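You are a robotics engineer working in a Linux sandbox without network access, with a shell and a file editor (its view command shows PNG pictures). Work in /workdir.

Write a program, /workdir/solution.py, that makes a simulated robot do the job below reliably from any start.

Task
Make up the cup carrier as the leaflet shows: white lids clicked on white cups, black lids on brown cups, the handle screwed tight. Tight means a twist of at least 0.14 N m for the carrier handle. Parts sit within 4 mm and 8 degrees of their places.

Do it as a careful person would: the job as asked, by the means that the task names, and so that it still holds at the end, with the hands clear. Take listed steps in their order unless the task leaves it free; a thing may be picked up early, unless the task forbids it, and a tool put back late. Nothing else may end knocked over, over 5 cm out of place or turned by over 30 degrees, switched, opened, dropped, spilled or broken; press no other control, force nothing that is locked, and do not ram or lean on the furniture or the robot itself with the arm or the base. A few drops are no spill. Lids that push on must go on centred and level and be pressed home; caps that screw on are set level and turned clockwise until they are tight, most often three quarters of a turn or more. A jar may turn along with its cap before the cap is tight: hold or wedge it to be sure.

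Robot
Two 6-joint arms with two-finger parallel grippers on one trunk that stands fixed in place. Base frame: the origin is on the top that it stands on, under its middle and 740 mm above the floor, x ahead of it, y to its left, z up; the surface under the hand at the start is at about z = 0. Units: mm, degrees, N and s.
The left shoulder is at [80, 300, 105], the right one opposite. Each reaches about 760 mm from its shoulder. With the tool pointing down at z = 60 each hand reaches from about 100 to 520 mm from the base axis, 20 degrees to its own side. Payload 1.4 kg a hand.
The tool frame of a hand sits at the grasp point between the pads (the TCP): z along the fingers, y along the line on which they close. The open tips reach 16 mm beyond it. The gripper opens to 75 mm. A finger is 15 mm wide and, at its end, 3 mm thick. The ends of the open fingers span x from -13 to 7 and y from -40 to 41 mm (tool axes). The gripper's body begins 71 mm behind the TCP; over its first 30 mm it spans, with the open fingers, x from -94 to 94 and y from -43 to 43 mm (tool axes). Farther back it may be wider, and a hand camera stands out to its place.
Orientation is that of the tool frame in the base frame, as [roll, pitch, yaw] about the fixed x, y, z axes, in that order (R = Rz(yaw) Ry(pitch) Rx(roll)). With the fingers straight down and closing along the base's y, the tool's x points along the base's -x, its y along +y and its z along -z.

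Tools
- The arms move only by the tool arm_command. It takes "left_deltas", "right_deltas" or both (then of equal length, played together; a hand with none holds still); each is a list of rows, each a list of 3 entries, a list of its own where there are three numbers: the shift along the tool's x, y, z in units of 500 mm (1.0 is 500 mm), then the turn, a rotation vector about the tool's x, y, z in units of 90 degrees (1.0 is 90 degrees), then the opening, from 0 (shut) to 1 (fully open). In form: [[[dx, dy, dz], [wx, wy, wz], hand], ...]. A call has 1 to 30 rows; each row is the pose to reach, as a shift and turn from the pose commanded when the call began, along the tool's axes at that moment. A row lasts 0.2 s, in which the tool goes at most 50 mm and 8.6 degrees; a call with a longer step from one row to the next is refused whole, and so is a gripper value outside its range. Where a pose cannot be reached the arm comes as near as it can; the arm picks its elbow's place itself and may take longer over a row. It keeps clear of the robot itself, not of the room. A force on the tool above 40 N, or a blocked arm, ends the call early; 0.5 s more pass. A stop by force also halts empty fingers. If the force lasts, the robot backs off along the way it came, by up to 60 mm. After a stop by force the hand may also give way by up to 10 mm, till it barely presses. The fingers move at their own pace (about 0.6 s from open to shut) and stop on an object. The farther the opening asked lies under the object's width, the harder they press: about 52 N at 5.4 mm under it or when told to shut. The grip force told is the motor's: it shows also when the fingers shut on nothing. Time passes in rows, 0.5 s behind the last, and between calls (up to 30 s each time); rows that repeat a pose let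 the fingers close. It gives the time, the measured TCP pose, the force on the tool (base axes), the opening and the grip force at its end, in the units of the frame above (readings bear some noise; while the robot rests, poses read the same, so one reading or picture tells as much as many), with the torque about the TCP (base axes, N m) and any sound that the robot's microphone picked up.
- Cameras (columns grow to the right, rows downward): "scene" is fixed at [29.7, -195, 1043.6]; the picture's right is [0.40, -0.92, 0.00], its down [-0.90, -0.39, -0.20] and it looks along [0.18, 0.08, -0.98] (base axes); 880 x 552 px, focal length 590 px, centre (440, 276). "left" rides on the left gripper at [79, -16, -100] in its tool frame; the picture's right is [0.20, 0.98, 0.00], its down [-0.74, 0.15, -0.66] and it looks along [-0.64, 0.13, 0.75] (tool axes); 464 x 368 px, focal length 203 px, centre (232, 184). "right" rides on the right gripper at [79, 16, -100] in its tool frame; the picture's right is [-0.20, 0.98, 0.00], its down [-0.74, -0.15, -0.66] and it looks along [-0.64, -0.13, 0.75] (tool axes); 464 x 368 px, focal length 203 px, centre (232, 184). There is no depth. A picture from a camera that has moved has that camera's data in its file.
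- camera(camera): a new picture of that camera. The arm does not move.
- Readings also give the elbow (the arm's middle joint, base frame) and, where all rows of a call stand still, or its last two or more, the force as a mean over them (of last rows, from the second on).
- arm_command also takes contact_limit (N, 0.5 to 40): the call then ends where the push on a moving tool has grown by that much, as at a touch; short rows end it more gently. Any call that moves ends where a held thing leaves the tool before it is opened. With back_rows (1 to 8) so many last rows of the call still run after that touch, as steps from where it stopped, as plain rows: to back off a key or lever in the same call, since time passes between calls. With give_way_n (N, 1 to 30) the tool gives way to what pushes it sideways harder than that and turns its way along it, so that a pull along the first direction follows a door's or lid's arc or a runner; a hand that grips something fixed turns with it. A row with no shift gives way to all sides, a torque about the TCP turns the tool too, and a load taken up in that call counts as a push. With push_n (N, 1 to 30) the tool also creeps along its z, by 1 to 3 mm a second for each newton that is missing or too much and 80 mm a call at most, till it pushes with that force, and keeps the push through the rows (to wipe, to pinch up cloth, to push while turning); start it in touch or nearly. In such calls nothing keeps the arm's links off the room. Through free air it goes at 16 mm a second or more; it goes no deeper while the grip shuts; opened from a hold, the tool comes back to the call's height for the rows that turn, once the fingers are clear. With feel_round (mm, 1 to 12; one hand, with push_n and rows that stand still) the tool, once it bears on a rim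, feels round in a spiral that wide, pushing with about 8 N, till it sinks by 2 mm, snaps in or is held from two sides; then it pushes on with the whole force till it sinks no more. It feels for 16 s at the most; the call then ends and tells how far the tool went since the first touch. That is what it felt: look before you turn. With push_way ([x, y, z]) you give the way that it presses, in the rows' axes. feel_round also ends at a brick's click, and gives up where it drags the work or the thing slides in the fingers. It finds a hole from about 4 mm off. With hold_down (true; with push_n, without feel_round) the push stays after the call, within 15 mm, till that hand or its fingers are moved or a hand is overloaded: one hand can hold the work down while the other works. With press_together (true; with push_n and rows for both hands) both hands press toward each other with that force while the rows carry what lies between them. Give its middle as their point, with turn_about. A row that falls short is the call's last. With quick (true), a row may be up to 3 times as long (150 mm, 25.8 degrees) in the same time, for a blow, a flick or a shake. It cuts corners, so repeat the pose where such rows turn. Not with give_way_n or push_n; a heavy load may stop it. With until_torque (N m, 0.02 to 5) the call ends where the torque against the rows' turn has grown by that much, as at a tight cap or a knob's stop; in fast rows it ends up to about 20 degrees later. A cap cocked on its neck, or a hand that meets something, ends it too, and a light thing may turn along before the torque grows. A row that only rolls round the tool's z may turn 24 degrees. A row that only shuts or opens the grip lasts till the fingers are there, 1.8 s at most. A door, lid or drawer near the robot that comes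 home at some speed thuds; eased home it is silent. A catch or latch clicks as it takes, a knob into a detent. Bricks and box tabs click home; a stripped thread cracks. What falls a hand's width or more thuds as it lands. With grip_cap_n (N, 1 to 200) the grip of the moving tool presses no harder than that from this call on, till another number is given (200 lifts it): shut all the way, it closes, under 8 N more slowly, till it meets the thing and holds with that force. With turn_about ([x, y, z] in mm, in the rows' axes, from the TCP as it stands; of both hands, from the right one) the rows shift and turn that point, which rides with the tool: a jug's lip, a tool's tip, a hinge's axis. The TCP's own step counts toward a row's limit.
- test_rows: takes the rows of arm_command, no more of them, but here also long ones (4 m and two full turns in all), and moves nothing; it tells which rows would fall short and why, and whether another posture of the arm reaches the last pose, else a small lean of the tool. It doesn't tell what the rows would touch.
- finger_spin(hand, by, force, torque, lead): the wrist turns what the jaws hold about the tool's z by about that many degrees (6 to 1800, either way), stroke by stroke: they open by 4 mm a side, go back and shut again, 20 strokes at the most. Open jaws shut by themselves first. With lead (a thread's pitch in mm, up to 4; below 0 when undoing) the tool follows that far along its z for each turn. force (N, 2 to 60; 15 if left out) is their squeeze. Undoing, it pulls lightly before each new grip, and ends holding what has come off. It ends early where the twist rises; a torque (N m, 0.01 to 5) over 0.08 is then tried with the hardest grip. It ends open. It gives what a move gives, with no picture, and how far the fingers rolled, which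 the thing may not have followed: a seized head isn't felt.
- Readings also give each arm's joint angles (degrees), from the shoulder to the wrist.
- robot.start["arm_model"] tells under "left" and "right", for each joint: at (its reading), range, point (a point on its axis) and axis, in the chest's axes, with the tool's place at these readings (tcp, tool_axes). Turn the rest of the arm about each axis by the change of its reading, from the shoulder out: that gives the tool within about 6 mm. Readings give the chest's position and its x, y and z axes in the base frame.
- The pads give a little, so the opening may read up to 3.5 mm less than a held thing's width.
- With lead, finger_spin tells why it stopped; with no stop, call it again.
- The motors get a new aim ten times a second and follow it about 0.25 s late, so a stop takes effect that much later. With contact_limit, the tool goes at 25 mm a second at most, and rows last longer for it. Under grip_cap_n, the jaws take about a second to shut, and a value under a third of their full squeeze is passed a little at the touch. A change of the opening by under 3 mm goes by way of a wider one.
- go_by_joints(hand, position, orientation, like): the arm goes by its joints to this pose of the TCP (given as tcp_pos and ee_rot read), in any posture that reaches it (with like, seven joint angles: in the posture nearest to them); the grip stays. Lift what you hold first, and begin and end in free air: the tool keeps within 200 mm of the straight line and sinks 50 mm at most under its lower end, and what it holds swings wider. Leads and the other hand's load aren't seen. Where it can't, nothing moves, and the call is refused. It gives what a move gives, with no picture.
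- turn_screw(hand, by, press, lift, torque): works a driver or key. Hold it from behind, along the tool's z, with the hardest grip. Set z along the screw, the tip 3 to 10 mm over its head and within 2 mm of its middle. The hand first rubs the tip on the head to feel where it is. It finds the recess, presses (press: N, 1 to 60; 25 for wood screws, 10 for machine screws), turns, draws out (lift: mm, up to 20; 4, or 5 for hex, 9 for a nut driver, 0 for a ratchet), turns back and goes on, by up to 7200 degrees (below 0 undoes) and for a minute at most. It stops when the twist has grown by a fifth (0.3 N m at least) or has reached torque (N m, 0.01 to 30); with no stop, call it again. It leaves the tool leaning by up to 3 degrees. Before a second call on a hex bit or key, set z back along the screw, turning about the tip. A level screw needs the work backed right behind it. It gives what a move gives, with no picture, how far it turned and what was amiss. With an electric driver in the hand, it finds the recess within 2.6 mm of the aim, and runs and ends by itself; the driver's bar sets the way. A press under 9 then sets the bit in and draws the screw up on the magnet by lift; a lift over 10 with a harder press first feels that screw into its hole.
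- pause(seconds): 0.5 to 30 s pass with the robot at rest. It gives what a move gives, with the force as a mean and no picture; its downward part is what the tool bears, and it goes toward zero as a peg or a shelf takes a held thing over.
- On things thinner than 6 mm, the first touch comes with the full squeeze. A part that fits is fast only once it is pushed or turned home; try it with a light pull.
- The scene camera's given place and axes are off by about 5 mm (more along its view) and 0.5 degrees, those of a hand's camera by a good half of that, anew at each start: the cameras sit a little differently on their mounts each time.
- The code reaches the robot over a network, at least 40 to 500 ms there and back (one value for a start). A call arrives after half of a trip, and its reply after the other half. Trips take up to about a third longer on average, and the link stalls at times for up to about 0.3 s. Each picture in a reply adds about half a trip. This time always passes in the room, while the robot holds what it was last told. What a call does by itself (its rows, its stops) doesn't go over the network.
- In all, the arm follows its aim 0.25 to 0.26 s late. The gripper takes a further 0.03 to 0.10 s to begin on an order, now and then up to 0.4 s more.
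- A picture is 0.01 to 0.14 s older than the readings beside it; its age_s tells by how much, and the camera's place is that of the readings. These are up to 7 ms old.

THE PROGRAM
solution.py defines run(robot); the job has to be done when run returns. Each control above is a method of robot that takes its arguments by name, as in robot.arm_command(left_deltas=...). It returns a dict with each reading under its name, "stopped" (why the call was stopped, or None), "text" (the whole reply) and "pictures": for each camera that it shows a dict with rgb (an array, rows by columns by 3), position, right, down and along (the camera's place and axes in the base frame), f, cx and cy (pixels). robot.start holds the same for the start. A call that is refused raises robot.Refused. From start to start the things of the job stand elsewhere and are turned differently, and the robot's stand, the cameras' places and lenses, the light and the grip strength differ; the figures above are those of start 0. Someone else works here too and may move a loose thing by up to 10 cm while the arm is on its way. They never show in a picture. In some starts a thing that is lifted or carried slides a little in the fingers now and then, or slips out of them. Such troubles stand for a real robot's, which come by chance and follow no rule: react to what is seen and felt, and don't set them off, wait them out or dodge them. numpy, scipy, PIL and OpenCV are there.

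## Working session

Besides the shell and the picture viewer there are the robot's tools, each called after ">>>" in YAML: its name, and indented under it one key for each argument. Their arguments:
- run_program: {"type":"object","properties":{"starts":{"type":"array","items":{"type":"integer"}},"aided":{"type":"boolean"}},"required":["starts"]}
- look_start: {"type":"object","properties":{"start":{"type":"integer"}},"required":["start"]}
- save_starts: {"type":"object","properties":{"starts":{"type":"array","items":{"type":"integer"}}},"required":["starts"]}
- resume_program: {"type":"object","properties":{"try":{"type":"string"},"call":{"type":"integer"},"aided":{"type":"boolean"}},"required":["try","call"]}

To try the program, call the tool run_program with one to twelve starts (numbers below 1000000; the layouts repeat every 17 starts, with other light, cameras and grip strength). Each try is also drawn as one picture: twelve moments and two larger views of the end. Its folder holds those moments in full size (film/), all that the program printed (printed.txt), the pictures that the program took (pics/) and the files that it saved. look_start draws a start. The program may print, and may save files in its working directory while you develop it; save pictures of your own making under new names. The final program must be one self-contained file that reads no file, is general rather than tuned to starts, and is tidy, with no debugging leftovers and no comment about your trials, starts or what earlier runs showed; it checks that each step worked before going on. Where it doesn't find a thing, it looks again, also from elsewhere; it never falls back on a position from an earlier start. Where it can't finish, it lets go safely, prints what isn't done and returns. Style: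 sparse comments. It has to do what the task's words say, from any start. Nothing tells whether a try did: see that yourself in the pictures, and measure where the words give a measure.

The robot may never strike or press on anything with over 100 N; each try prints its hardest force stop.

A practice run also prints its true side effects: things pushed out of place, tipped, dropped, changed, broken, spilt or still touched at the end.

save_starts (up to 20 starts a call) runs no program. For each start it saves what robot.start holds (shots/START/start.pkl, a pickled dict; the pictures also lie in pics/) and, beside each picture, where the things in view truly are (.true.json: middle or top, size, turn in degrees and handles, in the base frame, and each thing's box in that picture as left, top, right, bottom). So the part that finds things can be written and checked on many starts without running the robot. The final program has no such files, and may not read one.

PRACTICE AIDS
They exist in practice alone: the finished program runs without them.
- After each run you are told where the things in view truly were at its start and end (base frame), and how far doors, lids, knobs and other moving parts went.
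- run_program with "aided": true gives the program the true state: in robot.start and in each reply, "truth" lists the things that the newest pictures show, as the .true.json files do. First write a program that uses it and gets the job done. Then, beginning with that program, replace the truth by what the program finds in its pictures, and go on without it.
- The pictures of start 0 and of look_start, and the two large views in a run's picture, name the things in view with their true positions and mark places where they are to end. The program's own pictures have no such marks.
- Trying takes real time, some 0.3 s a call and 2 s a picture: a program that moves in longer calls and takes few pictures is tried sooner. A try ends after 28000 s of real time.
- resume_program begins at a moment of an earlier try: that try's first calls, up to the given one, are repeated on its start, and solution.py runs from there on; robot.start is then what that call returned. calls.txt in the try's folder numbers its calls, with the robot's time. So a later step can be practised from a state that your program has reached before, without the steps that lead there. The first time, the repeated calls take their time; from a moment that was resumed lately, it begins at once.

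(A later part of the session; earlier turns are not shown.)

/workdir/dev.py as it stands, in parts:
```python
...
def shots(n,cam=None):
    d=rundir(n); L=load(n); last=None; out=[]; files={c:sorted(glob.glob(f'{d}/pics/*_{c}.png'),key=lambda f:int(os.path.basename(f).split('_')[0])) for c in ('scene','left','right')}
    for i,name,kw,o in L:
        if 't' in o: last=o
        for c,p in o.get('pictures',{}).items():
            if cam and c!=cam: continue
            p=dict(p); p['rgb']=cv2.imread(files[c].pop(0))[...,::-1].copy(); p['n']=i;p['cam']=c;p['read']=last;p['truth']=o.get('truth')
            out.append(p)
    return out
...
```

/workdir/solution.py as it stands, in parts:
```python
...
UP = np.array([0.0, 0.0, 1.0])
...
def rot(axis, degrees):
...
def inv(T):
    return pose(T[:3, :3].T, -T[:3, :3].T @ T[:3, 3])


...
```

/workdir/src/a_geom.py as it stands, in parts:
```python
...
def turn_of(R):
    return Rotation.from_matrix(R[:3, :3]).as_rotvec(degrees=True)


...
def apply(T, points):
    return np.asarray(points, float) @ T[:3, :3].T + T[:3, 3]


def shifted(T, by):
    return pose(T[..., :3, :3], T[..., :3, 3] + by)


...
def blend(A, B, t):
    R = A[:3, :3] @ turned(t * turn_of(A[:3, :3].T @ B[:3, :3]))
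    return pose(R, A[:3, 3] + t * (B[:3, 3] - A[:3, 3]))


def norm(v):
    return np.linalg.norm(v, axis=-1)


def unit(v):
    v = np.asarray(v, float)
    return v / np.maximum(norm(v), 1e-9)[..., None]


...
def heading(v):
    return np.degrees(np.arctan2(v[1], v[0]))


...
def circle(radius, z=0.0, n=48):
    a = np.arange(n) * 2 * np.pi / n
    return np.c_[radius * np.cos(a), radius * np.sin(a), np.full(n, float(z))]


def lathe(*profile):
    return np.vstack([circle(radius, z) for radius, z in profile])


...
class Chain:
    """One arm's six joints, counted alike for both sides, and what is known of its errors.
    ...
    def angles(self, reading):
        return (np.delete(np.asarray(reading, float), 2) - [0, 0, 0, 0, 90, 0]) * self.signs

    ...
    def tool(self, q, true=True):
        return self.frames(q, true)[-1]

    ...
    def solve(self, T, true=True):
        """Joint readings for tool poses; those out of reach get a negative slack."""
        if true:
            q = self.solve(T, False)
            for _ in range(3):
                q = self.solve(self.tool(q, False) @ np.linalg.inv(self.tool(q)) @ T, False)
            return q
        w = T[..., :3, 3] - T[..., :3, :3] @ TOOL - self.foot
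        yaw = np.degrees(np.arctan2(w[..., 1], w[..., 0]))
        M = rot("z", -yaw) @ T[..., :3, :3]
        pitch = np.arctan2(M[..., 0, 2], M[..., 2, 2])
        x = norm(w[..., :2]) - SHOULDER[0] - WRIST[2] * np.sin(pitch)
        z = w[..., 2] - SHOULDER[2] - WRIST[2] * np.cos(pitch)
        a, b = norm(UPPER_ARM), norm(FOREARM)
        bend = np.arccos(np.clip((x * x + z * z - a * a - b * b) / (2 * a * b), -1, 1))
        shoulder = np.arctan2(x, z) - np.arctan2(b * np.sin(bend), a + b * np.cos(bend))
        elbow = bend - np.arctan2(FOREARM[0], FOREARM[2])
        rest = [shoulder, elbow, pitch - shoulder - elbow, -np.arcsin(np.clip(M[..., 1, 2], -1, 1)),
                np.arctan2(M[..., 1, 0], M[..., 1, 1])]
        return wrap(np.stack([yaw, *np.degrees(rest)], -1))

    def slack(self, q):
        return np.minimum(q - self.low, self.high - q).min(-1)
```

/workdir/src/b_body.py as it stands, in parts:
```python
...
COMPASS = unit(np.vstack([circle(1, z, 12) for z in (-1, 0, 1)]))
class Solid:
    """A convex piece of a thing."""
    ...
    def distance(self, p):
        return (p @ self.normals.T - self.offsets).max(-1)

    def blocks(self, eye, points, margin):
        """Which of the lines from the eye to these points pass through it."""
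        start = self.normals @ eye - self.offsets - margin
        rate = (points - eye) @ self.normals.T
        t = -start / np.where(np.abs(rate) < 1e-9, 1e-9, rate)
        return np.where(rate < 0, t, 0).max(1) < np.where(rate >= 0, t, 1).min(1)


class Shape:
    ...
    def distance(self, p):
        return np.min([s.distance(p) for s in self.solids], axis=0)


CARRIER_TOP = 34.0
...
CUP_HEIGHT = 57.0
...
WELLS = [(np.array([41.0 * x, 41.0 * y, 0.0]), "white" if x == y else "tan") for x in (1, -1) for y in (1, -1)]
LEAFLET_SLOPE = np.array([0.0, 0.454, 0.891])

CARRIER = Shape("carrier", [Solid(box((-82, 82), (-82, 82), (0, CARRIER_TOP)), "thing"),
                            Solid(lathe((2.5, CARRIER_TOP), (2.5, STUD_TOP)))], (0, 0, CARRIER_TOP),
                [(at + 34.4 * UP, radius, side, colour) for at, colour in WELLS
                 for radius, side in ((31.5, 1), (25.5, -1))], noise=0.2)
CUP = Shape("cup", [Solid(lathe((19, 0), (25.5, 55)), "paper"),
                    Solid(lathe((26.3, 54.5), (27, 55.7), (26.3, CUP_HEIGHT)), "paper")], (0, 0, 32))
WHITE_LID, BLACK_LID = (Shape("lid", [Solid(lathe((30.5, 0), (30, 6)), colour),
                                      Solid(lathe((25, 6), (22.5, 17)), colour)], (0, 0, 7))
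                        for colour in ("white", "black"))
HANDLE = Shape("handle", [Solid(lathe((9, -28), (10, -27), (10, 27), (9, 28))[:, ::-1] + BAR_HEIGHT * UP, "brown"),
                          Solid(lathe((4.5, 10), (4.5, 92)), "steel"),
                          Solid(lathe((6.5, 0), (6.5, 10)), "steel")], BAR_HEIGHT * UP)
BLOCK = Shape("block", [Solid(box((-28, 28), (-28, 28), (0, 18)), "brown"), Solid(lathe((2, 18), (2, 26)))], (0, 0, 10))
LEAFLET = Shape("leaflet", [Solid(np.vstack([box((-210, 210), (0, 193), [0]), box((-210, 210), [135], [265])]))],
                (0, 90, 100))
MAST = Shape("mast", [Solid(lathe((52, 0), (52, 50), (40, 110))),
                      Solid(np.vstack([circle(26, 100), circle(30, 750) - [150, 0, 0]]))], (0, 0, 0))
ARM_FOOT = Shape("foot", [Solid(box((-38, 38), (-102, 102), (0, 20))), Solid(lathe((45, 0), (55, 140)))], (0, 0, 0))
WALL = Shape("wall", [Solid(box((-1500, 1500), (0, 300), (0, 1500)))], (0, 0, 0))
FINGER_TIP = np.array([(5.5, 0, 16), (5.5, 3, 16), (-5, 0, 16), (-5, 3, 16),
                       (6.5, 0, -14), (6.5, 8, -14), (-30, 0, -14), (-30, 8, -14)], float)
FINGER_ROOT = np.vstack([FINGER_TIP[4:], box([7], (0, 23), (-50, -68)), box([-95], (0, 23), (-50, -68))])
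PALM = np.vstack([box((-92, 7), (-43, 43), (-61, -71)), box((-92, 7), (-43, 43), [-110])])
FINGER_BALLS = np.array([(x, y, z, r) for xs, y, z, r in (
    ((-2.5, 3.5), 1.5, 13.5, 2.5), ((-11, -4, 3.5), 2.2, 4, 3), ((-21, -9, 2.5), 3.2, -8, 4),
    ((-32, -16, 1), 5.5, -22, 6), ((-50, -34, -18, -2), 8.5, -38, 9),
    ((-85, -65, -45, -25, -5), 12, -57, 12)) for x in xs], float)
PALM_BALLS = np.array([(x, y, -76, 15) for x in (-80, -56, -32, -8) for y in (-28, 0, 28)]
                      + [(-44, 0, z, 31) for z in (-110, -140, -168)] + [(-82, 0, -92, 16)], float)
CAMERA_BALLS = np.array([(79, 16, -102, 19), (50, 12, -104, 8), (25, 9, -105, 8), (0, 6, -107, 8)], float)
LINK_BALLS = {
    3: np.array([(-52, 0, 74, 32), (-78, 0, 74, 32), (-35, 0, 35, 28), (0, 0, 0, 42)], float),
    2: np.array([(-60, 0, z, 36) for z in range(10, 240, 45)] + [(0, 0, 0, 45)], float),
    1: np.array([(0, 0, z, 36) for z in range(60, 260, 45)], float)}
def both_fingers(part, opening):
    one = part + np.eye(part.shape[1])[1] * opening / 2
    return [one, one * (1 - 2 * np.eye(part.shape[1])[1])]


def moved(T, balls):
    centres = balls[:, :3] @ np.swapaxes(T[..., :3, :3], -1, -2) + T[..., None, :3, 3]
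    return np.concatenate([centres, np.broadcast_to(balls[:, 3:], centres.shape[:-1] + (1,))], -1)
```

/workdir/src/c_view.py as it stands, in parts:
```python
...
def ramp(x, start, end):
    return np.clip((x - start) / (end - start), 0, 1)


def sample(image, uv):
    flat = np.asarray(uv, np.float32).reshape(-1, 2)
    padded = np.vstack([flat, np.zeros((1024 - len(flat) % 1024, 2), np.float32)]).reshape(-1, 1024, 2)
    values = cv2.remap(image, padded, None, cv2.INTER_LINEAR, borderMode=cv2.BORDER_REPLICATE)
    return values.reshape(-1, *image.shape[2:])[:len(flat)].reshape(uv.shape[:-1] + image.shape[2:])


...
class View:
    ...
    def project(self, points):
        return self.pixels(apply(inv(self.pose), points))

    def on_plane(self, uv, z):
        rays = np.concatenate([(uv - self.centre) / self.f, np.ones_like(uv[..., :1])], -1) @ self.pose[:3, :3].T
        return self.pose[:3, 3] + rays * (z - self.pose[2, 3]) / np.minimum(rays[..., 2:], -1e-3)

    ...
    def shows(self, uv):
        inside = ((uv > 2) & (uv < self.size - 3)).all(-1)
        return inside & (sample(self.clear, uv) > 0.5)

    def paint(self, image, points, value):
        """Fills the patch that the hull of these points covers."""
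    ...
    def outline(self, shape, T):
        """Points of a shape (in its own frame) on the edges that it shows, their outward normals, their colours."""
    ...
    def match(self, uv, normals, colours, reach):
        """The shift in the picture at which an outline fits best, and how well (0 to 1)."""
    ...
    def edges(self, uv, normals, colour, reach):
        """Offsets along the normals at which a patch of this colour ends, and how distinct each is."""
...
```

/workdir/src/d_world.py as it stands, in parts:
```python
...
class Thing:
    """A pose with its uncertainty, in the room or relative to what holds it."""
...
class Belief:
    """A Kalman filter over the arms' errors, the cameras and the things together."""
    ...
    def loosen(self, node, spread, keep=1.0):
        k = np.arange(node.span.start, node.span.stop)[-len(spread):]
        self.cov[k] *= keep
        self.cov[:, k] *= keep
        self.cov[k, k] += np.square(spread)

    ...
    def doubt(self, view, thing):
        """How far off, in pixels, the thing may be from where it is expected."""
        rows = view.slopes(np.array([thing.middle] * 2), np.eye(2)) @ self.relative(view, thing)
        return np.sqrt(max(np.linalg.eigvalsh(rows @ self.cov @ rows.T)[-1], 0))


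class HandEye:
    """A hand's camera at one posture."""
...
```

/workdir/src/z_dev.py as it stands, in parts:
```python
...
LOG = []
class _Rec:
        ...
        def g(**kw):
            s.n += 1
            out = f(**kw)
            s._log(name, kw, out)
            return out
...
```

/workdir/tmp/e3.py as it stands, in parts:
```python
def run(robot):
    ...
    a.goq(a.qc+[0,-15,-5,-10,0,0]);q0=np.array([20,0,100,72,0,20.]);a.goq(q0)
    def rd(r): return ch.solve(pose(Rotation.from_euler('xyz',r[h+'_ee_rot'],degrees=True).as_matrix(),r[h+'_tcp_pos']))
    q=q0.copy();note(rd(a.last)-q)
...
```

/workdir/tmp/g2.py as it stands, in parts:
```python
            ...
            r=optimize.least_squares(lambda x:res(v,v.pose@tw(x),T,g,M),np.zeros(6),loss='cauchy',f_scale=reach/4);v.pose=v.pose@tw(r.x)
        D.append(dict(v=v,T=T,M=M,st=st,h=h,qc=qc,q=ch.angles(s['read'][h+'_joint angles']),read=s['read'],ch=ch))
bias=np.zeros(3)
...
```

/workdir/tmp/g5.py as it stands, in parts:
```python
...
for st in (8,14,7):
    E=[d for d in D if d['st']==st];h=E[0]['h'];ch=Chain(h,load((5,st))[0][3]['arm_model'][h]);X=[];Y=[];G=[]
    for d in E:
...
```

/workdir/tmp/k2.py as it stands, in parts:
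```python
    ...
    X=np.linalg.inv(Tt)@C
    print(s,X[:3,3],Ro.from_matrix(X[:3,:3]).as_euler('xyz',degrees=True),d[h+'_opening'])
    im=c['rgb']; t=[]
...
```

View /workdir/tmp/a.png

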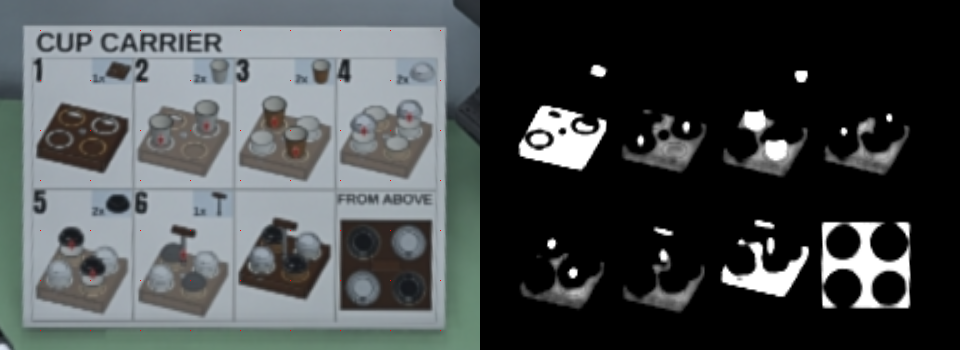

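```bash
cd /workdir; python3 - <<'E'
s=open('src/b_body.py').read()
s=s.replace('LEAFLET_SLOPE = np.array([0.0, 0.454, 0.891])\n','').replace('box((-210, 210), [135], [265])','box((-210, 210), [154], [265])')
s=s.replace('''Solid(np.vstack([circle(26, 100), circle(30, 750) - [150, 0, 0]]))], (0, 0, 0))''','''Solid(np.vstack([circle(26, 80), circle(26, 545) - [163, 0, 0]])),
                      Solid(box((-190, -70), (-62, 62), (540, 705)))], (0, 0, 0))''')
open('src/b_body.py','w').write(s)
E
cat > src/e_scene.py <<'E'


WANTED = {CARRIER: 1, CUP: 4, WHITE_LID: 2, BLACK_LID: 2, HANDLE: 1, BLOCK: 1}
# For a patch of each colour: the shapes it may be, the leans at which they rest, and the headings to try.
GUESSES = {
    "black": [(BLACK_LID, 0, [0]), (BLACK_LID, 180, [0])],
    "white": [(WHITE_LID, 0, [0]), (WHITE_LID, 180, [0]), (CUP, 0, [0]), (CUP, 180, [0]), (CUP, 82, range(0, 360, 20))],
    "brown": [(CUP, 0, [0]), (CUP, 180, [0]), (CUP, 82, range(0, 360, 20)), (BLOCK, 0, range(0, 90, 15)),
              (HANDLE, 0, range(0, 180, 12)), (HANDLE, 88, range(0, 360, 12))]}


def resting(shape, lean, yaw):
    R = rot("z", yaw) @ rot("x", lean)
    return pose(R, -(shape.points @ R[2]).min() * UP)


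def search(view, probes, spots, yaws):
    """The level pose at which probes (points, colour) best meet their colours, and how well."""
    def scores(xy, yaw):
        total = 1.0
        for points, colour in probes:
            uv = view.project(points @ rot("z", yaw).T + np.c_[xy, 0 * xy[:, 0]][:, None])
            shown = view.shows(uv)
            total = total * (sample(view.maps[colour], uv) * shown).sum(1) / (shown.sum(1) * 0.8 + len(points) * 0.2)
        return total ** (1 / len(probes))

    for step in (4.0, 1.5, 0.0):
        table = np.array([scores(spots, yaw) for yaw in yaws])
        i, j = np.unravel_index(table.argmax(), table.shape)
        best = pose(rot("z", yaws[i]), [*spots[j], 0])
        spots = spots[j] + step * np.mgrid[-4:5, -4:5].reshape(2, -1).T
        yaws = yaws[i] + step / 2 * np.arange(-3, 4)
    return best, table.max()


def grid(step):
    return np.mgrid[-100:900:step, -800:800:step].reshape(2, -1).T.astype(float)


class World:
    def __init__(self, robot):
        self.robot = robot
        self.belief = Belief()
        self.arms = {side: Arm(self, side) for side in ("left", "right")}
        self.fixed = [Thing(MAST, pose())] + [Thing(ARM_FOOT, pose(p=a.chain.foot)) for a in self.arms.values()]
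        self.things = []
        self.table = None
        self.greens = dict.fromkeys(("scene", "left", "right"), np.array([115, 140, 115], np.float32))
        given = View(robot.start["pictures"].get("scene") or robot.camera(camera="scene")["pictures"]["scene"],
                     self.greens["scene"]).given
        self.scene_eye = self.belief.add(Thing(None, given), (5, 5, 8, 0.5, 0.5, 0.5))

    def all(self, shape):
        return [t for t in self.things if t.shape is shape]

    def add(self, shape, T, spread=FAR_OFF):
        self.things.append(self.belief.add(Thing(shape, T), spread))
        return self.things[-1]

    def put(self, thing, T, parent, spread):
        thing.state, thing.parent = (T if parent is None else inv(parent.pose) @ T), parent
        self.belief.loosen(thing, spread, keep=0.0)

    def inside_table(self, xy):
        """Distance from the table's edge, positive on it."""
        return -(xy @ self.table.equations[:, :2].T + self.table.equations[:, 2]).max(-1)

    def picture(self, camera):
        view = View(self.robot.camera(camera=camera)["pictures"][camera], self.greens[camera])
        self.greens[camera] = view.table
        own = self.arms.get(camera)
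        view.eye = HandEye(own.chain, own.q + own.play) if own else self.scene_eye
        view.pose = view.eye.pose
        for arm in self.arms.values():
            if arm is own:
                for part in both_fingers(FINGER_TIP, arm.gap) + both_fingers(FINGER_ROOT, arm.gap) + [PALM]:
                    view.paint(view.clear, apply(arm.pose, part), 0)
            else:
                for ball in np.vstack(arm.balls(arm.q, arm.gap)[:3]):
                    view.paint(view.clear, ball[:3] + (ball[3] + 12) * COMPASS, 0)
        view.clear = cv2.erode(view.clear, np.ones((7, 7), np.uint8))
        return view

    def visible(self, view, thing):
        """The part of a thing's outline that nothing hides, and its share of the whole."""
        T = thing.pose
        points, normals, colours = view.outline(thing.shape, T)
        world, eye = apply(T, points), view.pose[:3, 3]
        shown = view.shows(view.project(world))
        rays = unit(world - eye)
        for other in self.things + self.fixed:
            if other is thing or not shown.any():
                continue
            back = inv(other.pose)
            touching = other is thing.parent or other.parent is thing
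            for solid in other.shape.solids:
                to_middle = apply(other.pose, solid.middle) - eye
                near = shown & (norm(np.cross(rays, to_middle)) < solid.radius + 3)
                if near.any():
                    shown[near] = ~solid.blocks(apply(back, eye), apply(back, world[near] - 2 * rays[near]),
                                                0.8 if touching else 2.0)
        return points[shown], normals[shown], colours[shown], shown.sum() / max(len(shown), 1)

    def look(self, camera, first=(), only=False):
        view = self.picture(camera)
        self.take_in(view, first, only)
        return view

    def take_in(self, view, first=(), only=False):
        """Fits the known things to a picture; each gets a verdict: seen, hidden, missed or gone."""
        rest = sorted(self.things, key=lambda t: (t.shape is not CARRIER, norm(t.middle - view.pose[:3, 3])))
        for thing in dict.fromkeys(list(first) + ([] if only else rest)):
            thing.verdict = self.refit(view, thing)
        draw(self, view)  # dev

    def refit(self, view, thing):
        points, _, _, share = self.visible(view, thing)
        if share < (0.15 if thing.shape is CARRIER else 0.3) or len(points) < 20:
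            return "hidden"
        cov = self.belief.cov.copy()
        for spread, least in ((RIGID, 0.55), (NUDGED, 0.7), ((10, 10, 0, 0, 0, 8), 0.8)):
            self.belief.loosen(thing, spread)
            reach = np.clip(3 * self.belief.doubt(view, thing), 1, 40)
            if self.belief.fit(view, thing, lambda: self.visible(view, thing)[:3], reach, least):
                if thing.shape is CUP:
                    self.read_colour(view, thing)
                return "seen"
            self.belief.cov = cov.copy()
            if thing.parent is not None or share < 0.5:
                break
        inner = view.project(apply(thing.pose, 0.7 * thing.shape.middle + 0.3 * points))
        bare = sample(view.maps["table"], inner) * view.shows(inner)
        return "hidden" if share < 0.5 else "gone" if bare.mean() > 0.7 else "missed"

    def read_colour(self, view, cup):
        eye = apply(inv(cup.pose), view.pose[:3, 3])
        wall = lathe((21.5, 22), (23, 35), (24, 44))
        facing = (unit(unit(wall * [1, 1, 0]) - 0.15 * UP) * unit(eye - wall)).sum(1) > 0.25
        uv = view.project(apply(cup.pose, wall[facing]))
        if cup.parent is None and len(uv):
            brown = sample(view.maps["brown"], uv)[view.shows(uv)]
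            weight = view.f / norm(eye) / len(wall)
            cup.votes["tan"] += weight * brown.sum()
            cup.votes["white"] += weight * (1 - brown).sum()

    def find_room(self, view):
        """Finds the table's outline, the leaflet and the wall behind it."""
        green = cv2.morphologyEx((view.maps["table"] > 0.7).astype(np.uint8), cv2.MORPH_OPEN, np.ones((9, 9), np.uint8))
        spots = view.on_plane(np.argwhere(green[::3, ::3])[:, ::-1] * 3.0, 0)[:, :2]
        self.table = ConvexHull(spots[norm(spots) < 1300])
        sheet = np.array([[1, 0, 0], [0, 0.5, 0.866]])
        across = np.linspace(-200, 200, 17)
        probes = [
            (np.array([(x, s) for x in across for s in (7, 285)] + [(x, s) for x in (-203, 203) for s in (40, 80, 130)])
             @ sheet, "white"),
            (np.array([(x, -12, 0) for x in across] + [(x, y, 0) for x in (-225, 225) for y in (0, 8, 16)]), "table"),
            (np.array([(-155, 193), (-185, 178), (-135, 168), (-175, 212), (-120, 210), (50, 45), (20, 52), (80, 55),
                       (151, 65), (151, 100), (151, 30), (115, 65), (188, 65)]) @ sheet, "brown")]
        spots = grid(12)
        T, score = search(view, probes, spots[(self.inside_table(spots) > 60) & (np.abs(spots[:, 1]) < 400)
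                                              & (spots[:, 0] > 200)], np.arange(-180.0, 1, 5))
        note("leaflet", apply(T, [0, 96.5, 0]), heading(T[:, 0]), score)  # dev
        if score < 0.5:
            return False
        self.fixed += [Thing(LEAFLET, T), Thing(WALL, T @ pose(p=(0, 190, 0)))]
        return True

    def find_carrier(self, view):
        rings = [np.vstack([circle(28.5, CARRIER_TOP, 12) + at for at, c in WELLS if c == colour])
                 for colour in ("white", "tan")]
        deck = np.array([(x, y, CARRIER_TOP) for x in (-76, -41, 0, 41, 76) for y in (-76, -41, 0, 41, 76)
                         if abs(x) != abs(y) or abs(x) == 76])
        old = self.all(CARRIER)
        loaded = any(t.parent in old for t in self.things)
        probes = [(deck, "brown"), (deck[np.abs(deck).max(1) == 76] * [1.2, 1.2, 1], "table"), (rings[0], "white")]
        spots = grid(7)
        uv = view.project(np.c_[spots, np.full(len(spots), CARRIER_TOP)])
        spots = spots[(sample(cv2.blur(view.maps["brown"], (41, 41)), uv) > 0.25) & (self.inside_table(spots) > 60)
                      & ((uv > 0) & (uv < view.size)).all(1)]
        if not len(spots):
            return False
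        T, score = search(view, probes + [(rings[1], "tan")] * (not loaded), spots, np.arange(0.0, 180, 7.5))
        note("carrier", T[:3, 3], heading(T[:, 0]), score)  # dev
        if score < 0.5:
            return False
        carrier = old[0] if old else self.add(CARRIER, T)
        before, cov = carrier.state, self.belief.cov.copy()
        self.put(carrier, T if T[:3, 0] @ before[:3, 0] > 0 else T @ pose(rot("z", 180)), None, FAR_OFF)
        if self.belief.fit(view, carrier, lambda: self.visible(view, carrier)[:3], 6):
            return True
        carrier.state, self.belief.cov = before, cov
        if not old:
            self.things.remove(carrier)
        return False

    def patches(self, view):
        """Middles and colours of patches over the table that no known thing explains."""
        free = view.clear.copy()
        for thing in self.things + self.fixed:
            for solid in thing.shape.solids:
                view.paint(free, apply(thing.pose, solid.points[::1 + len(solid.points) // 48]), 0)
        free = cv2.erode(free, np.ones((5, 5), np.uint8))
        spots = view.on_plane(np.mgrid[:view.size[0], :view.size[1]].T.astype(float), 20)
        depth = apply(inv(view.pose), spots)[..., 2]
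        patch = (view.maps["thing"] * free > 0.5) & (depth < 3.2 * view.f)
        patch[patch] = self.inside_table(spots[patch][:, :2]) > 10
        width = ndimage.distance_transform_edt(np.pad(patch, 1))[1:-1, 1:-1]
        width *= width * depth / view.f > 6
        for _ in range(16):
            y, x = np.unravel_index(width.argmax(), width.shape)
            radius = width[y, x]
            if radius < 2.5:
                return
            cv2.circle(width, (int(x), int(y)), int(max(1.6 * radius, 22 * view.f / depth[y, x])), 0, -1)
            ring = [x, y] + circle(0.7 * radius, n=12)[:, :2]
            yield np.array([x, y], float), [c for c in GUESSES if sample(view.maps[c], ring).mean() > 0.25]

    def support(self, view, thing, play):
        """How well a picture bears out a thing within so many mm, and how much that picture counts."""
        points, normals, colours, share = self.visible(view, thing)
        steel = colours == "steel"
        if share < 0.4 or (~steel).sum() < 14:
            return 0.0, 0.0
        uv = view.project(apply(thing.pose, points))
        shift, score = view.match(uv, normals, colours, max(2, play * view.f / norm(thing.middle - view.pose[:3, 3])))
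        if steel.sum() > 8:
            strength = view.edges(uv[steel] + shift, normals[steel], "steel", 3)[1]
            score *= 0.6 + 0.4 * ramp(strength, 0.08, 0.2).mean()
        if thing.shape is CUP and apply(inv(thing.pose), view.pose[:3, 3])[2] > 100:
            mouth = view.project(apply(thing.pose, circle(15, CUP_HEIGHT, 8))) + shift
            score *= 1 - 0.5 * sample(view.maps["brown"], mouth).mean()
        return score, share * np.sqrt(len(uv))

    def discover(self, views, play=10):
        """Adds the things that these pictures show and that are not yet known."""
        for view in views:
            view.pose = view.eye.pose
        for least in (0.75, 0.55):
            for view in views:
                for uv, colours in self.patches(view) if self.lacking() else ():
                    rated = [(self.overall(views, guess, play), guess) for guess in self.guesses(view, uv, colours)]
                    score, best = max(rated, key=lambda r: r[0], default=(0, None))
                    if rated: note("  guess", uv, [(g.shape.name, int(g.lean), round(float(s), 2)) for s, g in rated], best.middle)  # dev
                    if score > least and best.shape in self.lacking():
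                        loose = best.shape is HANDLE and best.lean > 45
                        self.add(best.shape, best.pose, (8, 8, 8, 7, 7, 8) if loose else (6, 6, 0.15, 0.15, 0.15, 10))

    def lacking(self):
        return [shape for shape, count in WANTED.items() if len(self.all(shape)) < count]

    def overall(self, views, thing, play):
        scores, weights = np.array([self.support(view, thing, play) for view in views]).T
        return (scores @ weights + 0.5) / (weights.sum() + 1) - 0.05 * (thing.lean > 45)

    def guesses(self, view, uv, colours):
        """For each way of resting, the thing that best explains a patch."""
        best = {}
        for shape, lean, yaws in (guess for colour in colours for guess in GUESSES[colour]):
            tries = []
            for yaw in yaws:
                T, at = resting(shape, lean, yaw), uv
                for play in (16, 5):
                    middle = apply(T, shape.middle)
                    T = shifted(T, view.on_plane(at, middle[2]) - middle)
                    points, normals, kinds = view.outline(shape, T)
                    if len(points) < 12 or view.pose[2, 3] < middle[2] + 30:
                        break
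                    shift, score = view.match(view.project(apply(T, points)), normals, kinds,
                                              min(16, play * view.f / norm(T[:3, 3] - view.pose[:3, 3])))
                    at = at + shift
                    if score < 0.35:
                        break
                else:
                    middle = apply(T, shape.middle)
                    tries.append((score, shifted(T, view.on_plane(at, middle[2]) - middle)))
            things = [Thing(shape, T) for _, T in sorted(tries, key=lambda t: -t[0])[:6 if shape is HANDLE else 1]]
            things = [t for t in things if self.has_room(t)]
            if things:
                best[shape, lean] = max(things, key=lambda t: self.support(view, t, 2)[0])
        return list(best.values())

    def has_room(self, thing):
        return self.inside_table(thing.middle[:2]) > 10 and all(
            other.shape.distance(apply(inv(other.pose), thing.middle)) > (8 if thing.shape is HANDLE or other.shape is HANDLE else 15)
            for other in self.things + self.fixed if other.shape is not WALL)
E
cat > src/f_arm.py <<'E'


# ---------------------------------------------------------------- moving

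TABLE = "table"
OPEN = 75.0
BACKLASH = np.array([0.16, 0, 0, 0, 0.04, 0.04])
STIFFNESS = np.array([80.0, 80.0, 80.0, 10.0, 10.0, 10.0])


class Setback(Exception):
    """A step did not work out; the job takes stock and tries again."""


def line(a, b, step=2.5):
    return np.linspace(a, b, 2 + int(np.abs(b - a).max() / step))


class Arm:
    def __init__(self, world, side):
        self.world, self.side = world, side
        self.chain = Chain(side, world.robot.start["arm_model"][side])
        world.belief.add(self.chain, self.chain.spread)
        self.q = self.chain.angles(world.robot.start[side + "_joint angles"])
        self.play = np.zeros(6)
        self.read(world.robot.start)
        self.aim = self.q.copy()
        self.opening = min(self.gap, OPEN)
        self.friction = np.array([0.22, 0.5, 0.45, 0.35, 0.4, 0.4])
        self.sag = np.zeros(6)
        self.held = None
        self.calibrated = False

    @property
    def pose(self):
        return self.chain.tool(self.q + self.play)

    def sway(self):
        return [(self.chain.span, self.chain.sway(self.q + self.play, False))]

    def read(self, reply):
        R = Rotation.from_euler("xyz", reply[self.side + "_ee_rot"], degrees=True).as_matrix()
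        q = self.chain.angles(reply[self.side + "_joint angles"])
        finer = self.chain.solve(pose(R, reply[self.side + "_tcp_pos"]), False)
        q = finer if np.abs(finer - q).max() < 0.5 else q
        keep = np.exp(-np.abs(q - self.q).max() / 15)
        self.world.belief.loosen(self.chain, self.chain.slop * np.sqrt(1 - keep ** 2), keep)
        self.play = np.clip(self.play - (q - self.q), -BACKLASH, BACKLASH)
        self.q, self.reply = q, reply
        self.gap = reply[self.side + "_opening"]
        self.force = np.array(reply.get(self.side + "_mean force", reply[self.side + "_force"]))
        self.torque = np.array(reply[self.side + "_torque"])

    def send(self, aims, **options):
        """Plays joint aims as rows; returns why the robot stopped early, if it did."""
        poses = self.chain.tool(aims, False)
        self.heard = ""
        for first in range(0, len(aims), 28):
            steps = inv(self.chain.tool(self.aim, False)) @ poses[first:first + 28]
            rows = [[(D[:3, 3] / 500).round(7).tolist(), (turn_of(D) / 90).round(7).tolist(), float(self.opening / OPEN)]
                    for D in steps]
            reply = self.world.robot.arm_command(**{self.side + "_deltas": rows}, **options)
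            self.read(reply)
            self.aim = np.array(aims[first + len(rows) - 1], float)
            self.heard += " ".join(str(value) for key, value in reply.items() if "sound" in key or "heard" in key)
            extra(reply)  # dev
            if reply["stopped"] or any("out of reach" in key for key in reply):
                self.aim = self.q + self.sag
                return reply["stopped"] or "out of reach"
        return None

    def give(self, q, force, at):
        """How far the soft joints must be overdriven for the tool to exert this force at a point."""
        frames = self.chain.frames(q)
        torques = [F[:3, "xyz".index(a)] @ np.cross(at - F[:3, 3], force) / 1000 for F, a in zip(frames, JOINT_AXES)]
        return np.degrees(torques / STIFFNESS)

    def follow(self, path, speed=28.0, free=True, extra=0.0, **options):
        """Goes along joint postures, easing in and out and leading each joint by its friction."""
        path = np.vstack([line(a, b, 1.0) for a, b in zip([self.q, *path], path)])
        T = self.chain.tool(path, False)
        turn = np.degrees(norm(np.diff(T[:, :3, :3], axis=0).reshape(-1, 9)) / np.sqrt(2))
        run = np.r_[0, np.cumsum(np.maximum(norm(np.diff(T[:, :3, 3], axis=0)), 6 * turn) + 1e-6)]
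        t = np.linspace(0, 1, 3 + int(1.3 * run[-1] / speed))
        at = run[-1] * (0.2 * t + 0.8 * (3 * t ** 2 - 2 * t ** 3))
        qs = np.array([np.interp(at, run, joint) for joint in path.T]).T
        lead = np.clip(np.diff(qs, axis=0) / 0.03, -1, 1)
        aims = qs[1:] + self.sag + lead * self.friction + np.outer(t[1:], np.ones(6) * extra)
        aims = np.clip(aims, self.chain.low - [0, 0, 4, 0, 0, 0] + 0.1, self.chain.high - 0.1)
        stopped = self.send(np.vstack([line(self.aim, aims[0])[1:-1], aims, aims[-1], aims[-1]]), **options)
        if stopped and free:
            raise Setback(f"the {self.side} arm stopped: {stopped}")
        if free:
            miss = np.clip(path[-1] - self.q, -1, 1)
            self.sag = np.clip(self.sag + 0.35 * miss, -2, 2)
            self.friction = np.clip(self.friction + 0.15 * miss * lead[-1], 0.05, 1.5)
        return stopped

    def straight(self, goal, start=None):
        """Postures along the straight way to a tool pose."""
        start = self.pose if start is None else start
        count = 2 + int(max(norm(goal[:3, 3] - start[:3, 3]) / 8, norm(turn_of(inv(start) @ goal)) / 4))
        return self.chain.solve(np.array([blend(start, goal, t) for t in np.linspace(0, 1, count)[1:]]))

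    def glide(self, goal, speed=12.0, **options):
        path = self.straight(goal)
        if self.chain.slack(path).min() < -2:
            raise Setback(f"the {self.side} arm cannot reach that far")
        return self.follow(path - np.clip(self.play - (path - self.q), -BACKLASH, BACKLASH), speed, **options)

    def off(self, goal, point):
        return apply(goal, point) - apply(self.pose, point)

    def settle(self, goal, point=(0, 0, 10), within=0.8):
        for _ in range(6):
            if norm(self.off(goal, point)) < within and norm(turn_of(inv(goal) @ self.pose)) < 1.2:
                return
            self.glide(goal)

    def grip(self, opening, force=200):
        self.opening = float(np.clip(opening, 0, OPEN))
        self.send([self.aim] * 2, grip_cap_n=force)
        for _ in range(4):
            before = self.gap
            if abs(self.gap - self.opening) < 1:
                return
            self.send([self.aim] * 2)
            if abs(self.gap - before) < 0.5:
                return

    def balls(self, q, gap):
        """Balls that cover the fingers, the rest of the hand, the links, and what is held."""
        frames = self.chain.frames(q)
        camera = CAMERA_BALLS * [1, self.chain.signs[0], 1, 1]
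        links = np.concatenate([moved(frames[k], balls) for k, balls in LINK_BALLS.items()], -2)
        load = np.zeros((0, 4))
        if self.held:
            points = self.held.shape.points[::4]
            points = apply(self.held.state, np.vstack([points, np.outer(np.linspace(0, 1, 7), self.held.shape.middle)]))
            load = np.c_[points, np.ones(len(points))]
        return (moved(frames[-1], np.vstack(both_fingers(FINGER_BALLS, gap))),
                moved(frames[-1], np.vstack([PALM_BALLS, camera])), links, moved(frames[-1], load))

    def clearance(self, qs, gap=None, touching=()):
        """The least room around the arm at each posture; fingers and load may meet what is `touching`."""
        fingers, hand, links, load = self.balls(np.atleast_2d(qs), self.gap if gap is None else gap)
        balls = np.concatenate([hand + [0, 0, 0, 3], links + [0, 0, 0, 6], fingers, load], 1)
        body = hand.shape[1] + links.shape[1]
        room = np.minimum(balls[..., 2] - balls[..., 3], 60)
        if TABLE in touching:
            room[:, body:] = 60
        for thing in self.world.things + self.world.fixed:
            if thing is self.held:
                continue
            some = balls[:, :body] if thing in touching else balls
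            p = apply(inv(thing.pose), some[..., :3])
            for solid in thing.shape.solids:
                near = np.nonzero(norm(p - solid.middle) - some[..., 3] < solid.radius + 60)
                spare = 6 if thing.shape in (LEAFLET, WALL) else 0
                room[near] = np.minimum(room[near], solid.distance(p[near]) - some[..., 3][near] - spare)
        other = next(arm for arm in self.world.arms.values() if arm is not self)
        theirs = np.vstack(other.balls(other.q, other.gap)[1:3])[None] + [0, 0, 0, 25]
        wrist = len(LINK_BALLS[3])
        pairs = ((balls[:, :body + 40:2], theirs), (np.concatenate([hand[:, -4:], fingers[:, ::5]], 1), links[:, wrist:]))
        gaps = [(norm(a[:, :, None, :3] - b[:, None, :, :3]) - a[:, :, None, 3] - b[:, None, :, 3]).min((1, 2))
                for a, b in pairs]
        return np.min([room.min(1), *gaps], axis=0)

    def route(self, goal):
        """Postures by which to reach another one through free air, or None."""
        ends = np.array([self.q, goal])
        ends_room, ends_at = self.clearance(ends), self.chain.tool(ends)[:, :3, 3]
        rng = np.random.default_rng(0)

        def clear(a, b, margin):
            qs = line(a, b, 2.0)
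            away = norm(self.chain.tool(qs)[:, None, :3, 3] - ends_at)
            return (self.clearance(qs) >= np.minimum(margin, (ends_room - 2 + 0.15 * away).min(1))).all()

        def raised(q, by, scatter=0.0):
            q = q + by * np.array([0, -1, -0.15, 0.4, 0, 0]) + scatter * rng.normal(size=6) * [1, 0.6, 0.8, 1, 1, 2]
            return np.clip(q, self.chain.low + 2, self.chain.high - 2)

        for margin in (28, 16, 8):
            options = [[]] + [[raised(q, by) for q in ends] for by in (6, 12, 20, 30, 45)]
            options += [[raised(q, rng.uniform(5, 45), 12) for q in ends] for _ in range(40)]
            for vias in options:
                path = [self.q, *vias, goal]
                if all(clear(a, b, margin) for a, b in zip(path, path[1:])):
                    return path[1:]
        return None

    def travel(self, goal):
        path = self.route(goal)
        if path is None:
            raise Setback(f"the {self.side} arm finds no free way")
        for q in path:
            self.follow([q])
E
cat > src/y_dev.py <<'E'


VERBOSE = False
SAVE = True
def extra(reply):
    for k, v in reply.items():
        if k in ('t', 'text', 'truth', 'pictures') or k.startswith('chest') or 'allow a turn' in k: continue
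        if k.split('_', 1)[-1] in ('tcp_pos', 'ee_rot', 'force', 'mean force', 'torque', 'opening', 'grasp_force', 'joint angles', 'elbow'): continue
        if v: note('  !!', k, ':', v)
def overlay(world, view, k=2):
    im = cv2.resize(view.rgb.astype(np.uint8), None, fx=k, fy=k, interpolation=cv2.INTER_CUBIC)
    for t in world.things + getattr(view, 'also', []):
        pts = world.visible(view, t)[0]
        col = {'seen': (255, 0, 255), 'hidden': (0, 120, 255)}.get(t.verdict, (255, 0, 0))
        for u in view.project(apply(t.pose, pts))[::2]:
            x, y = np.round((u + .5) * k - .5).astype(int); im[y, x] = col; im[y, min(x+1, im.shape[1]-1)] = col
    return im
def draw(world, view):
    if SAVE:
        view.n = getattr(view, 'n', LOG[-1][0])
        cv2.imwrite('ov%04d.jpg' % view.n, overlay(world, view, 2 if view.size[0] < 500 else 1)[..., ::-1], [cv2.IMWRITE_JPEG_QUALITY, 92])
E
cat > tmp/h1.py <<'E'
import glob,json,time
for f in sorted(glob.glob('src/[a-f]_*.py'))+['src/y_dev.py']: exec(compile(open(f).read(),f,'exec'))
exec(open('dev.py').read());SAVE=False
def note(*a): print(*a)
class Fake:
    def camera(s,camera): return {'pictures':{camera:s.pic}}
def build(st,h,n=99):
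    L=load((5,st));r=Fake();r.start=L[0][3];S=shots((5,st));r.start['pictures']={s['cam']:s for s in S[:3]}
    w=World(r);r.pic=r.start['pictures']['scene'];t0=time.time();v=w.picture('scene');w.find_room(v);w.find_carrier(v);print(time.time()-t0);V=[v]
    for i,s in enumerate(S[3:3+n]):
        r.pic=s;w.arms[h].read(s['read']);V.append(w.look(h))
        if i==7:
            t0=time.time();w.discover(V);print('discover',time.time()-t0)
        if i%4==0: print(i,''.join(t.verdict[0] for t in w.things))
    for t in w.things:
        c=apply(t.pose,[0,0,{'handle':55}.get(t.shape.name,0)]);tr=min(L[0][3]['truth'],key=lambda x:norm(np.array(x['centre'][:2])-c[:2]))
        print(t.shape.name,t.colour,int(t.lean),tr['name'],c[:2]-tr['centre'][:2],round(heading(t.pose[:,0])),tr['yaw'])
    return w,V
if __name__=='__main__':
    t0=time.time();w,V=build(8,'right');print(time.time()-t0)
    sheet([overlay(w,V[i]) for i in (-10,-7,-6,-1)],2)
E
python3 tmp/h1.py
```

```text
leaflet [542.88   4.96   0.  ] -39.5 0.9581763734300122
carrier [ 363.5 -175.5    0. ] 165.5 0.9526832393148322
1.600616455078125
0 s
4 s
  guess [490. 470.] [('lid', 0, 0.91), ('lid', 180, 0.77), ('cup', 0, 0.39), ('cup', 180, 0.37), ('cup', 82, 0.34)] [ 443.42 -602.02    7.  ]
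  guess [581. 408.] [('cup', 0, 0.29), ('cup', 180, 0.42), ('cup', 82, 0.38), ('block', 0, 0.88), ('handle', 0, 0.45), ('handle', 88, 0.47)] [ 574.02 -463.17   10.  ]
  guess [399. 290.] [('lid', 0, 0.53), ('lid', 180, 0.55), ('cup', 0, 0.72), ('cup', 180, 0.55), ('cup', 82, 0.42)] [ 214.19 -344.99   32.  ]
  guess [569. 290.] [('lid', 0, 0.96), ('lid', 180, 0.65), ('cup', 0, 0.17), ('cup', 180, 0.37), ('cup', 82, 0.31)] [ 516.66 -253.13    7.  ]
  guess [445. 385.] [('lid', 0, 0.47), ('lid', 180, 0.36), ('cup', 0, 0.3), ('cup', 180, 0.27), ('cup', 82, 0.29)] [ 334.   -477.13    7.  ]
  guess [393. 143.] [('lid', 0, 0.82), ('lid', 180, 0.82), ('cup', 0, 0.74), ('cup', 180, 0.47), ('cup', 82, 0.61)] [108.61 -19.88   7.  ]
  guess [445. 123.] [('lid', 0, 0.22), ('lid', 180, 0.21), ('cup', 0, 0.92), ('cup', 180, 0.46), ('cup', 82, 0.52)] [209.02  19.28  32.  ]
  guess [378. 208.] [('lid', 0, 0.31), ('lid', 180, 0.23), ('cup', 0, 0.68), ('cup', 180, 0.37), ('cup', 82, 0.39)] [ 131.25 -198.1    32.  ]
  guess [543. 347.] [('lid', 0, 0.51), ('lid', 180, 0.35)] [ 495.81 -373.55    7.  ]
  guess [498. 395.] [('handle', 0, 0.59), ('handle', 88, 0.32)] [ 428.22 -487.    100.  ]
  guess [510. 386.] [('handle', 0, 0.59), ('handle', 88, 0.32)] [ 428.22 -487.    100.  ]
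  guess [369. 131.] [('lid', 0, 0.29), ('lid', 180, 0.23), ('cup', 0, 0.63), ('cup', 180, 0.38), ('cup', 82, 0.43), ('handle', 88, 0.11)] [ 126.18 -193.78   32.  ]
  guess [366. 102.] [('block', 0, 0.36), ('handle', 88, 0.24)] [ 127.43 -188.26   10.  ]
  guess [ 75. 114.] [('lid', 0, 0.52), ('lid', 180, 0.42)] [ 494.4  -370.29    7.  ]
  guess [  9. 157.] [('lid', 0, 0.47)] [ 329.99 -478.5     7.  ]
  guess [145. 169.] [('lid', 0, 0.57), ('lid', 180, 0.44)] [ 501.34 -366.42    7.  ]
  guess [377. 174.] [('cup', 0, 0.69), ('cup', 82, 0.44), ('handle', 88, 0.28)] [ 133.81 -202.99   32.  ]
  guess [390. 198.] [('lid', 0, 0.29), ('lid', 180, 0.22), ('cup', 82, 0.22)] [  75.34 -170.15    7.  ]
  guess [32. 39.] [('lid', 0, 0.51), ('lid', 180, 0.42)] [ 492.63 -368.96    7.  ]
  guess [399. 290.] [('lid', 0, 0.53), ('lid', 180, 0.55), ('cup', 0, 0.72), ('cup', 180, 0.55), ('cup', 82, 0.42)] [ 214.19 -344.99   32.  ]
  guess [445. 385.] [('lid', 0, 0.47), ('lid', 180, 0.36), ('cup', 0, 0.3), ('cup', 180, 0.27), ('cup', 82, 0.29)] [ 334.   -477.13    7.  ]
  guess [393. 143.] [('lid', 0, 0.82), ('lid', 180, 0.82), ('cup', 0, 0.74), ('cup', 180, 0.47), ('cup', 82, 0.61)] [108.61 -19.88   7.  ]
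  guess [378. 208.] [('lid', 0, 0.31), ('lid', 180, 0.23), ('cup', 0, 0.68), ('cup', 180, 0.37), ('cup', 82, 0.39)] [ 131.25 -198.1    32.  ]
  guess [543. 347.] [('lid', 0, 0.51), ('lid', 180, 0.35)] [ 495.81 -373.55    7.  ]
  guess [498. 395.] [('handle', 0, 0.59), ('handle', 88, 0.32)] [ 428.22 -487.    100.  ]
  guess [510. 386.] [('handle', 88, 0.01)] [ 434.46 -470.91    9.99]
  guess [ 75. 114.] [('lid', 0, 0.52), ('lid', 180, 0.42)] [ 494.4  -370.29    7.  ]
  guess [  9. 157.] [('lid', 0, 0.47)] [ 329.99 -478.5     7.  ]
  guess [145. 169.] [('lid', 0, 0.57), ('lid', 180, 0.44)] [ 501.34 -366.42    7.  ]
discover 5.521705865859985
8 shhhhshhs
12 shhsshhhh
16 shsshhhss
20 shssshhhs
24 shhshshhs
28 hssshhhss
32 hsmhhhhss
36 shhshhhhs
carrier thing 0 cup carrier [-11.26   1.19] 166 166.0
lid white 0 sip lid [-8.94 -1.  ] -1 -43.0
block brown 0 peg block [-5.17 -2.  ] 45 -45.0
lid white 0 sip lid [-10.69   1.69] -4 -30.0
cup white 0 tasting cup [-11.66  -0.58] -7 -176.0
cup white 0 tasting cup [-11.07   1.42] -2 160.0
cup tan 0 tasting cup [-10.22  -1.33] -1 -63.0
handle brown 0 carrier handle [-10.25   0.51] 51 50.0
lid black 0 sip lid [-9.99  0.4 ] -2 -70.0
14.361908435821533
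```

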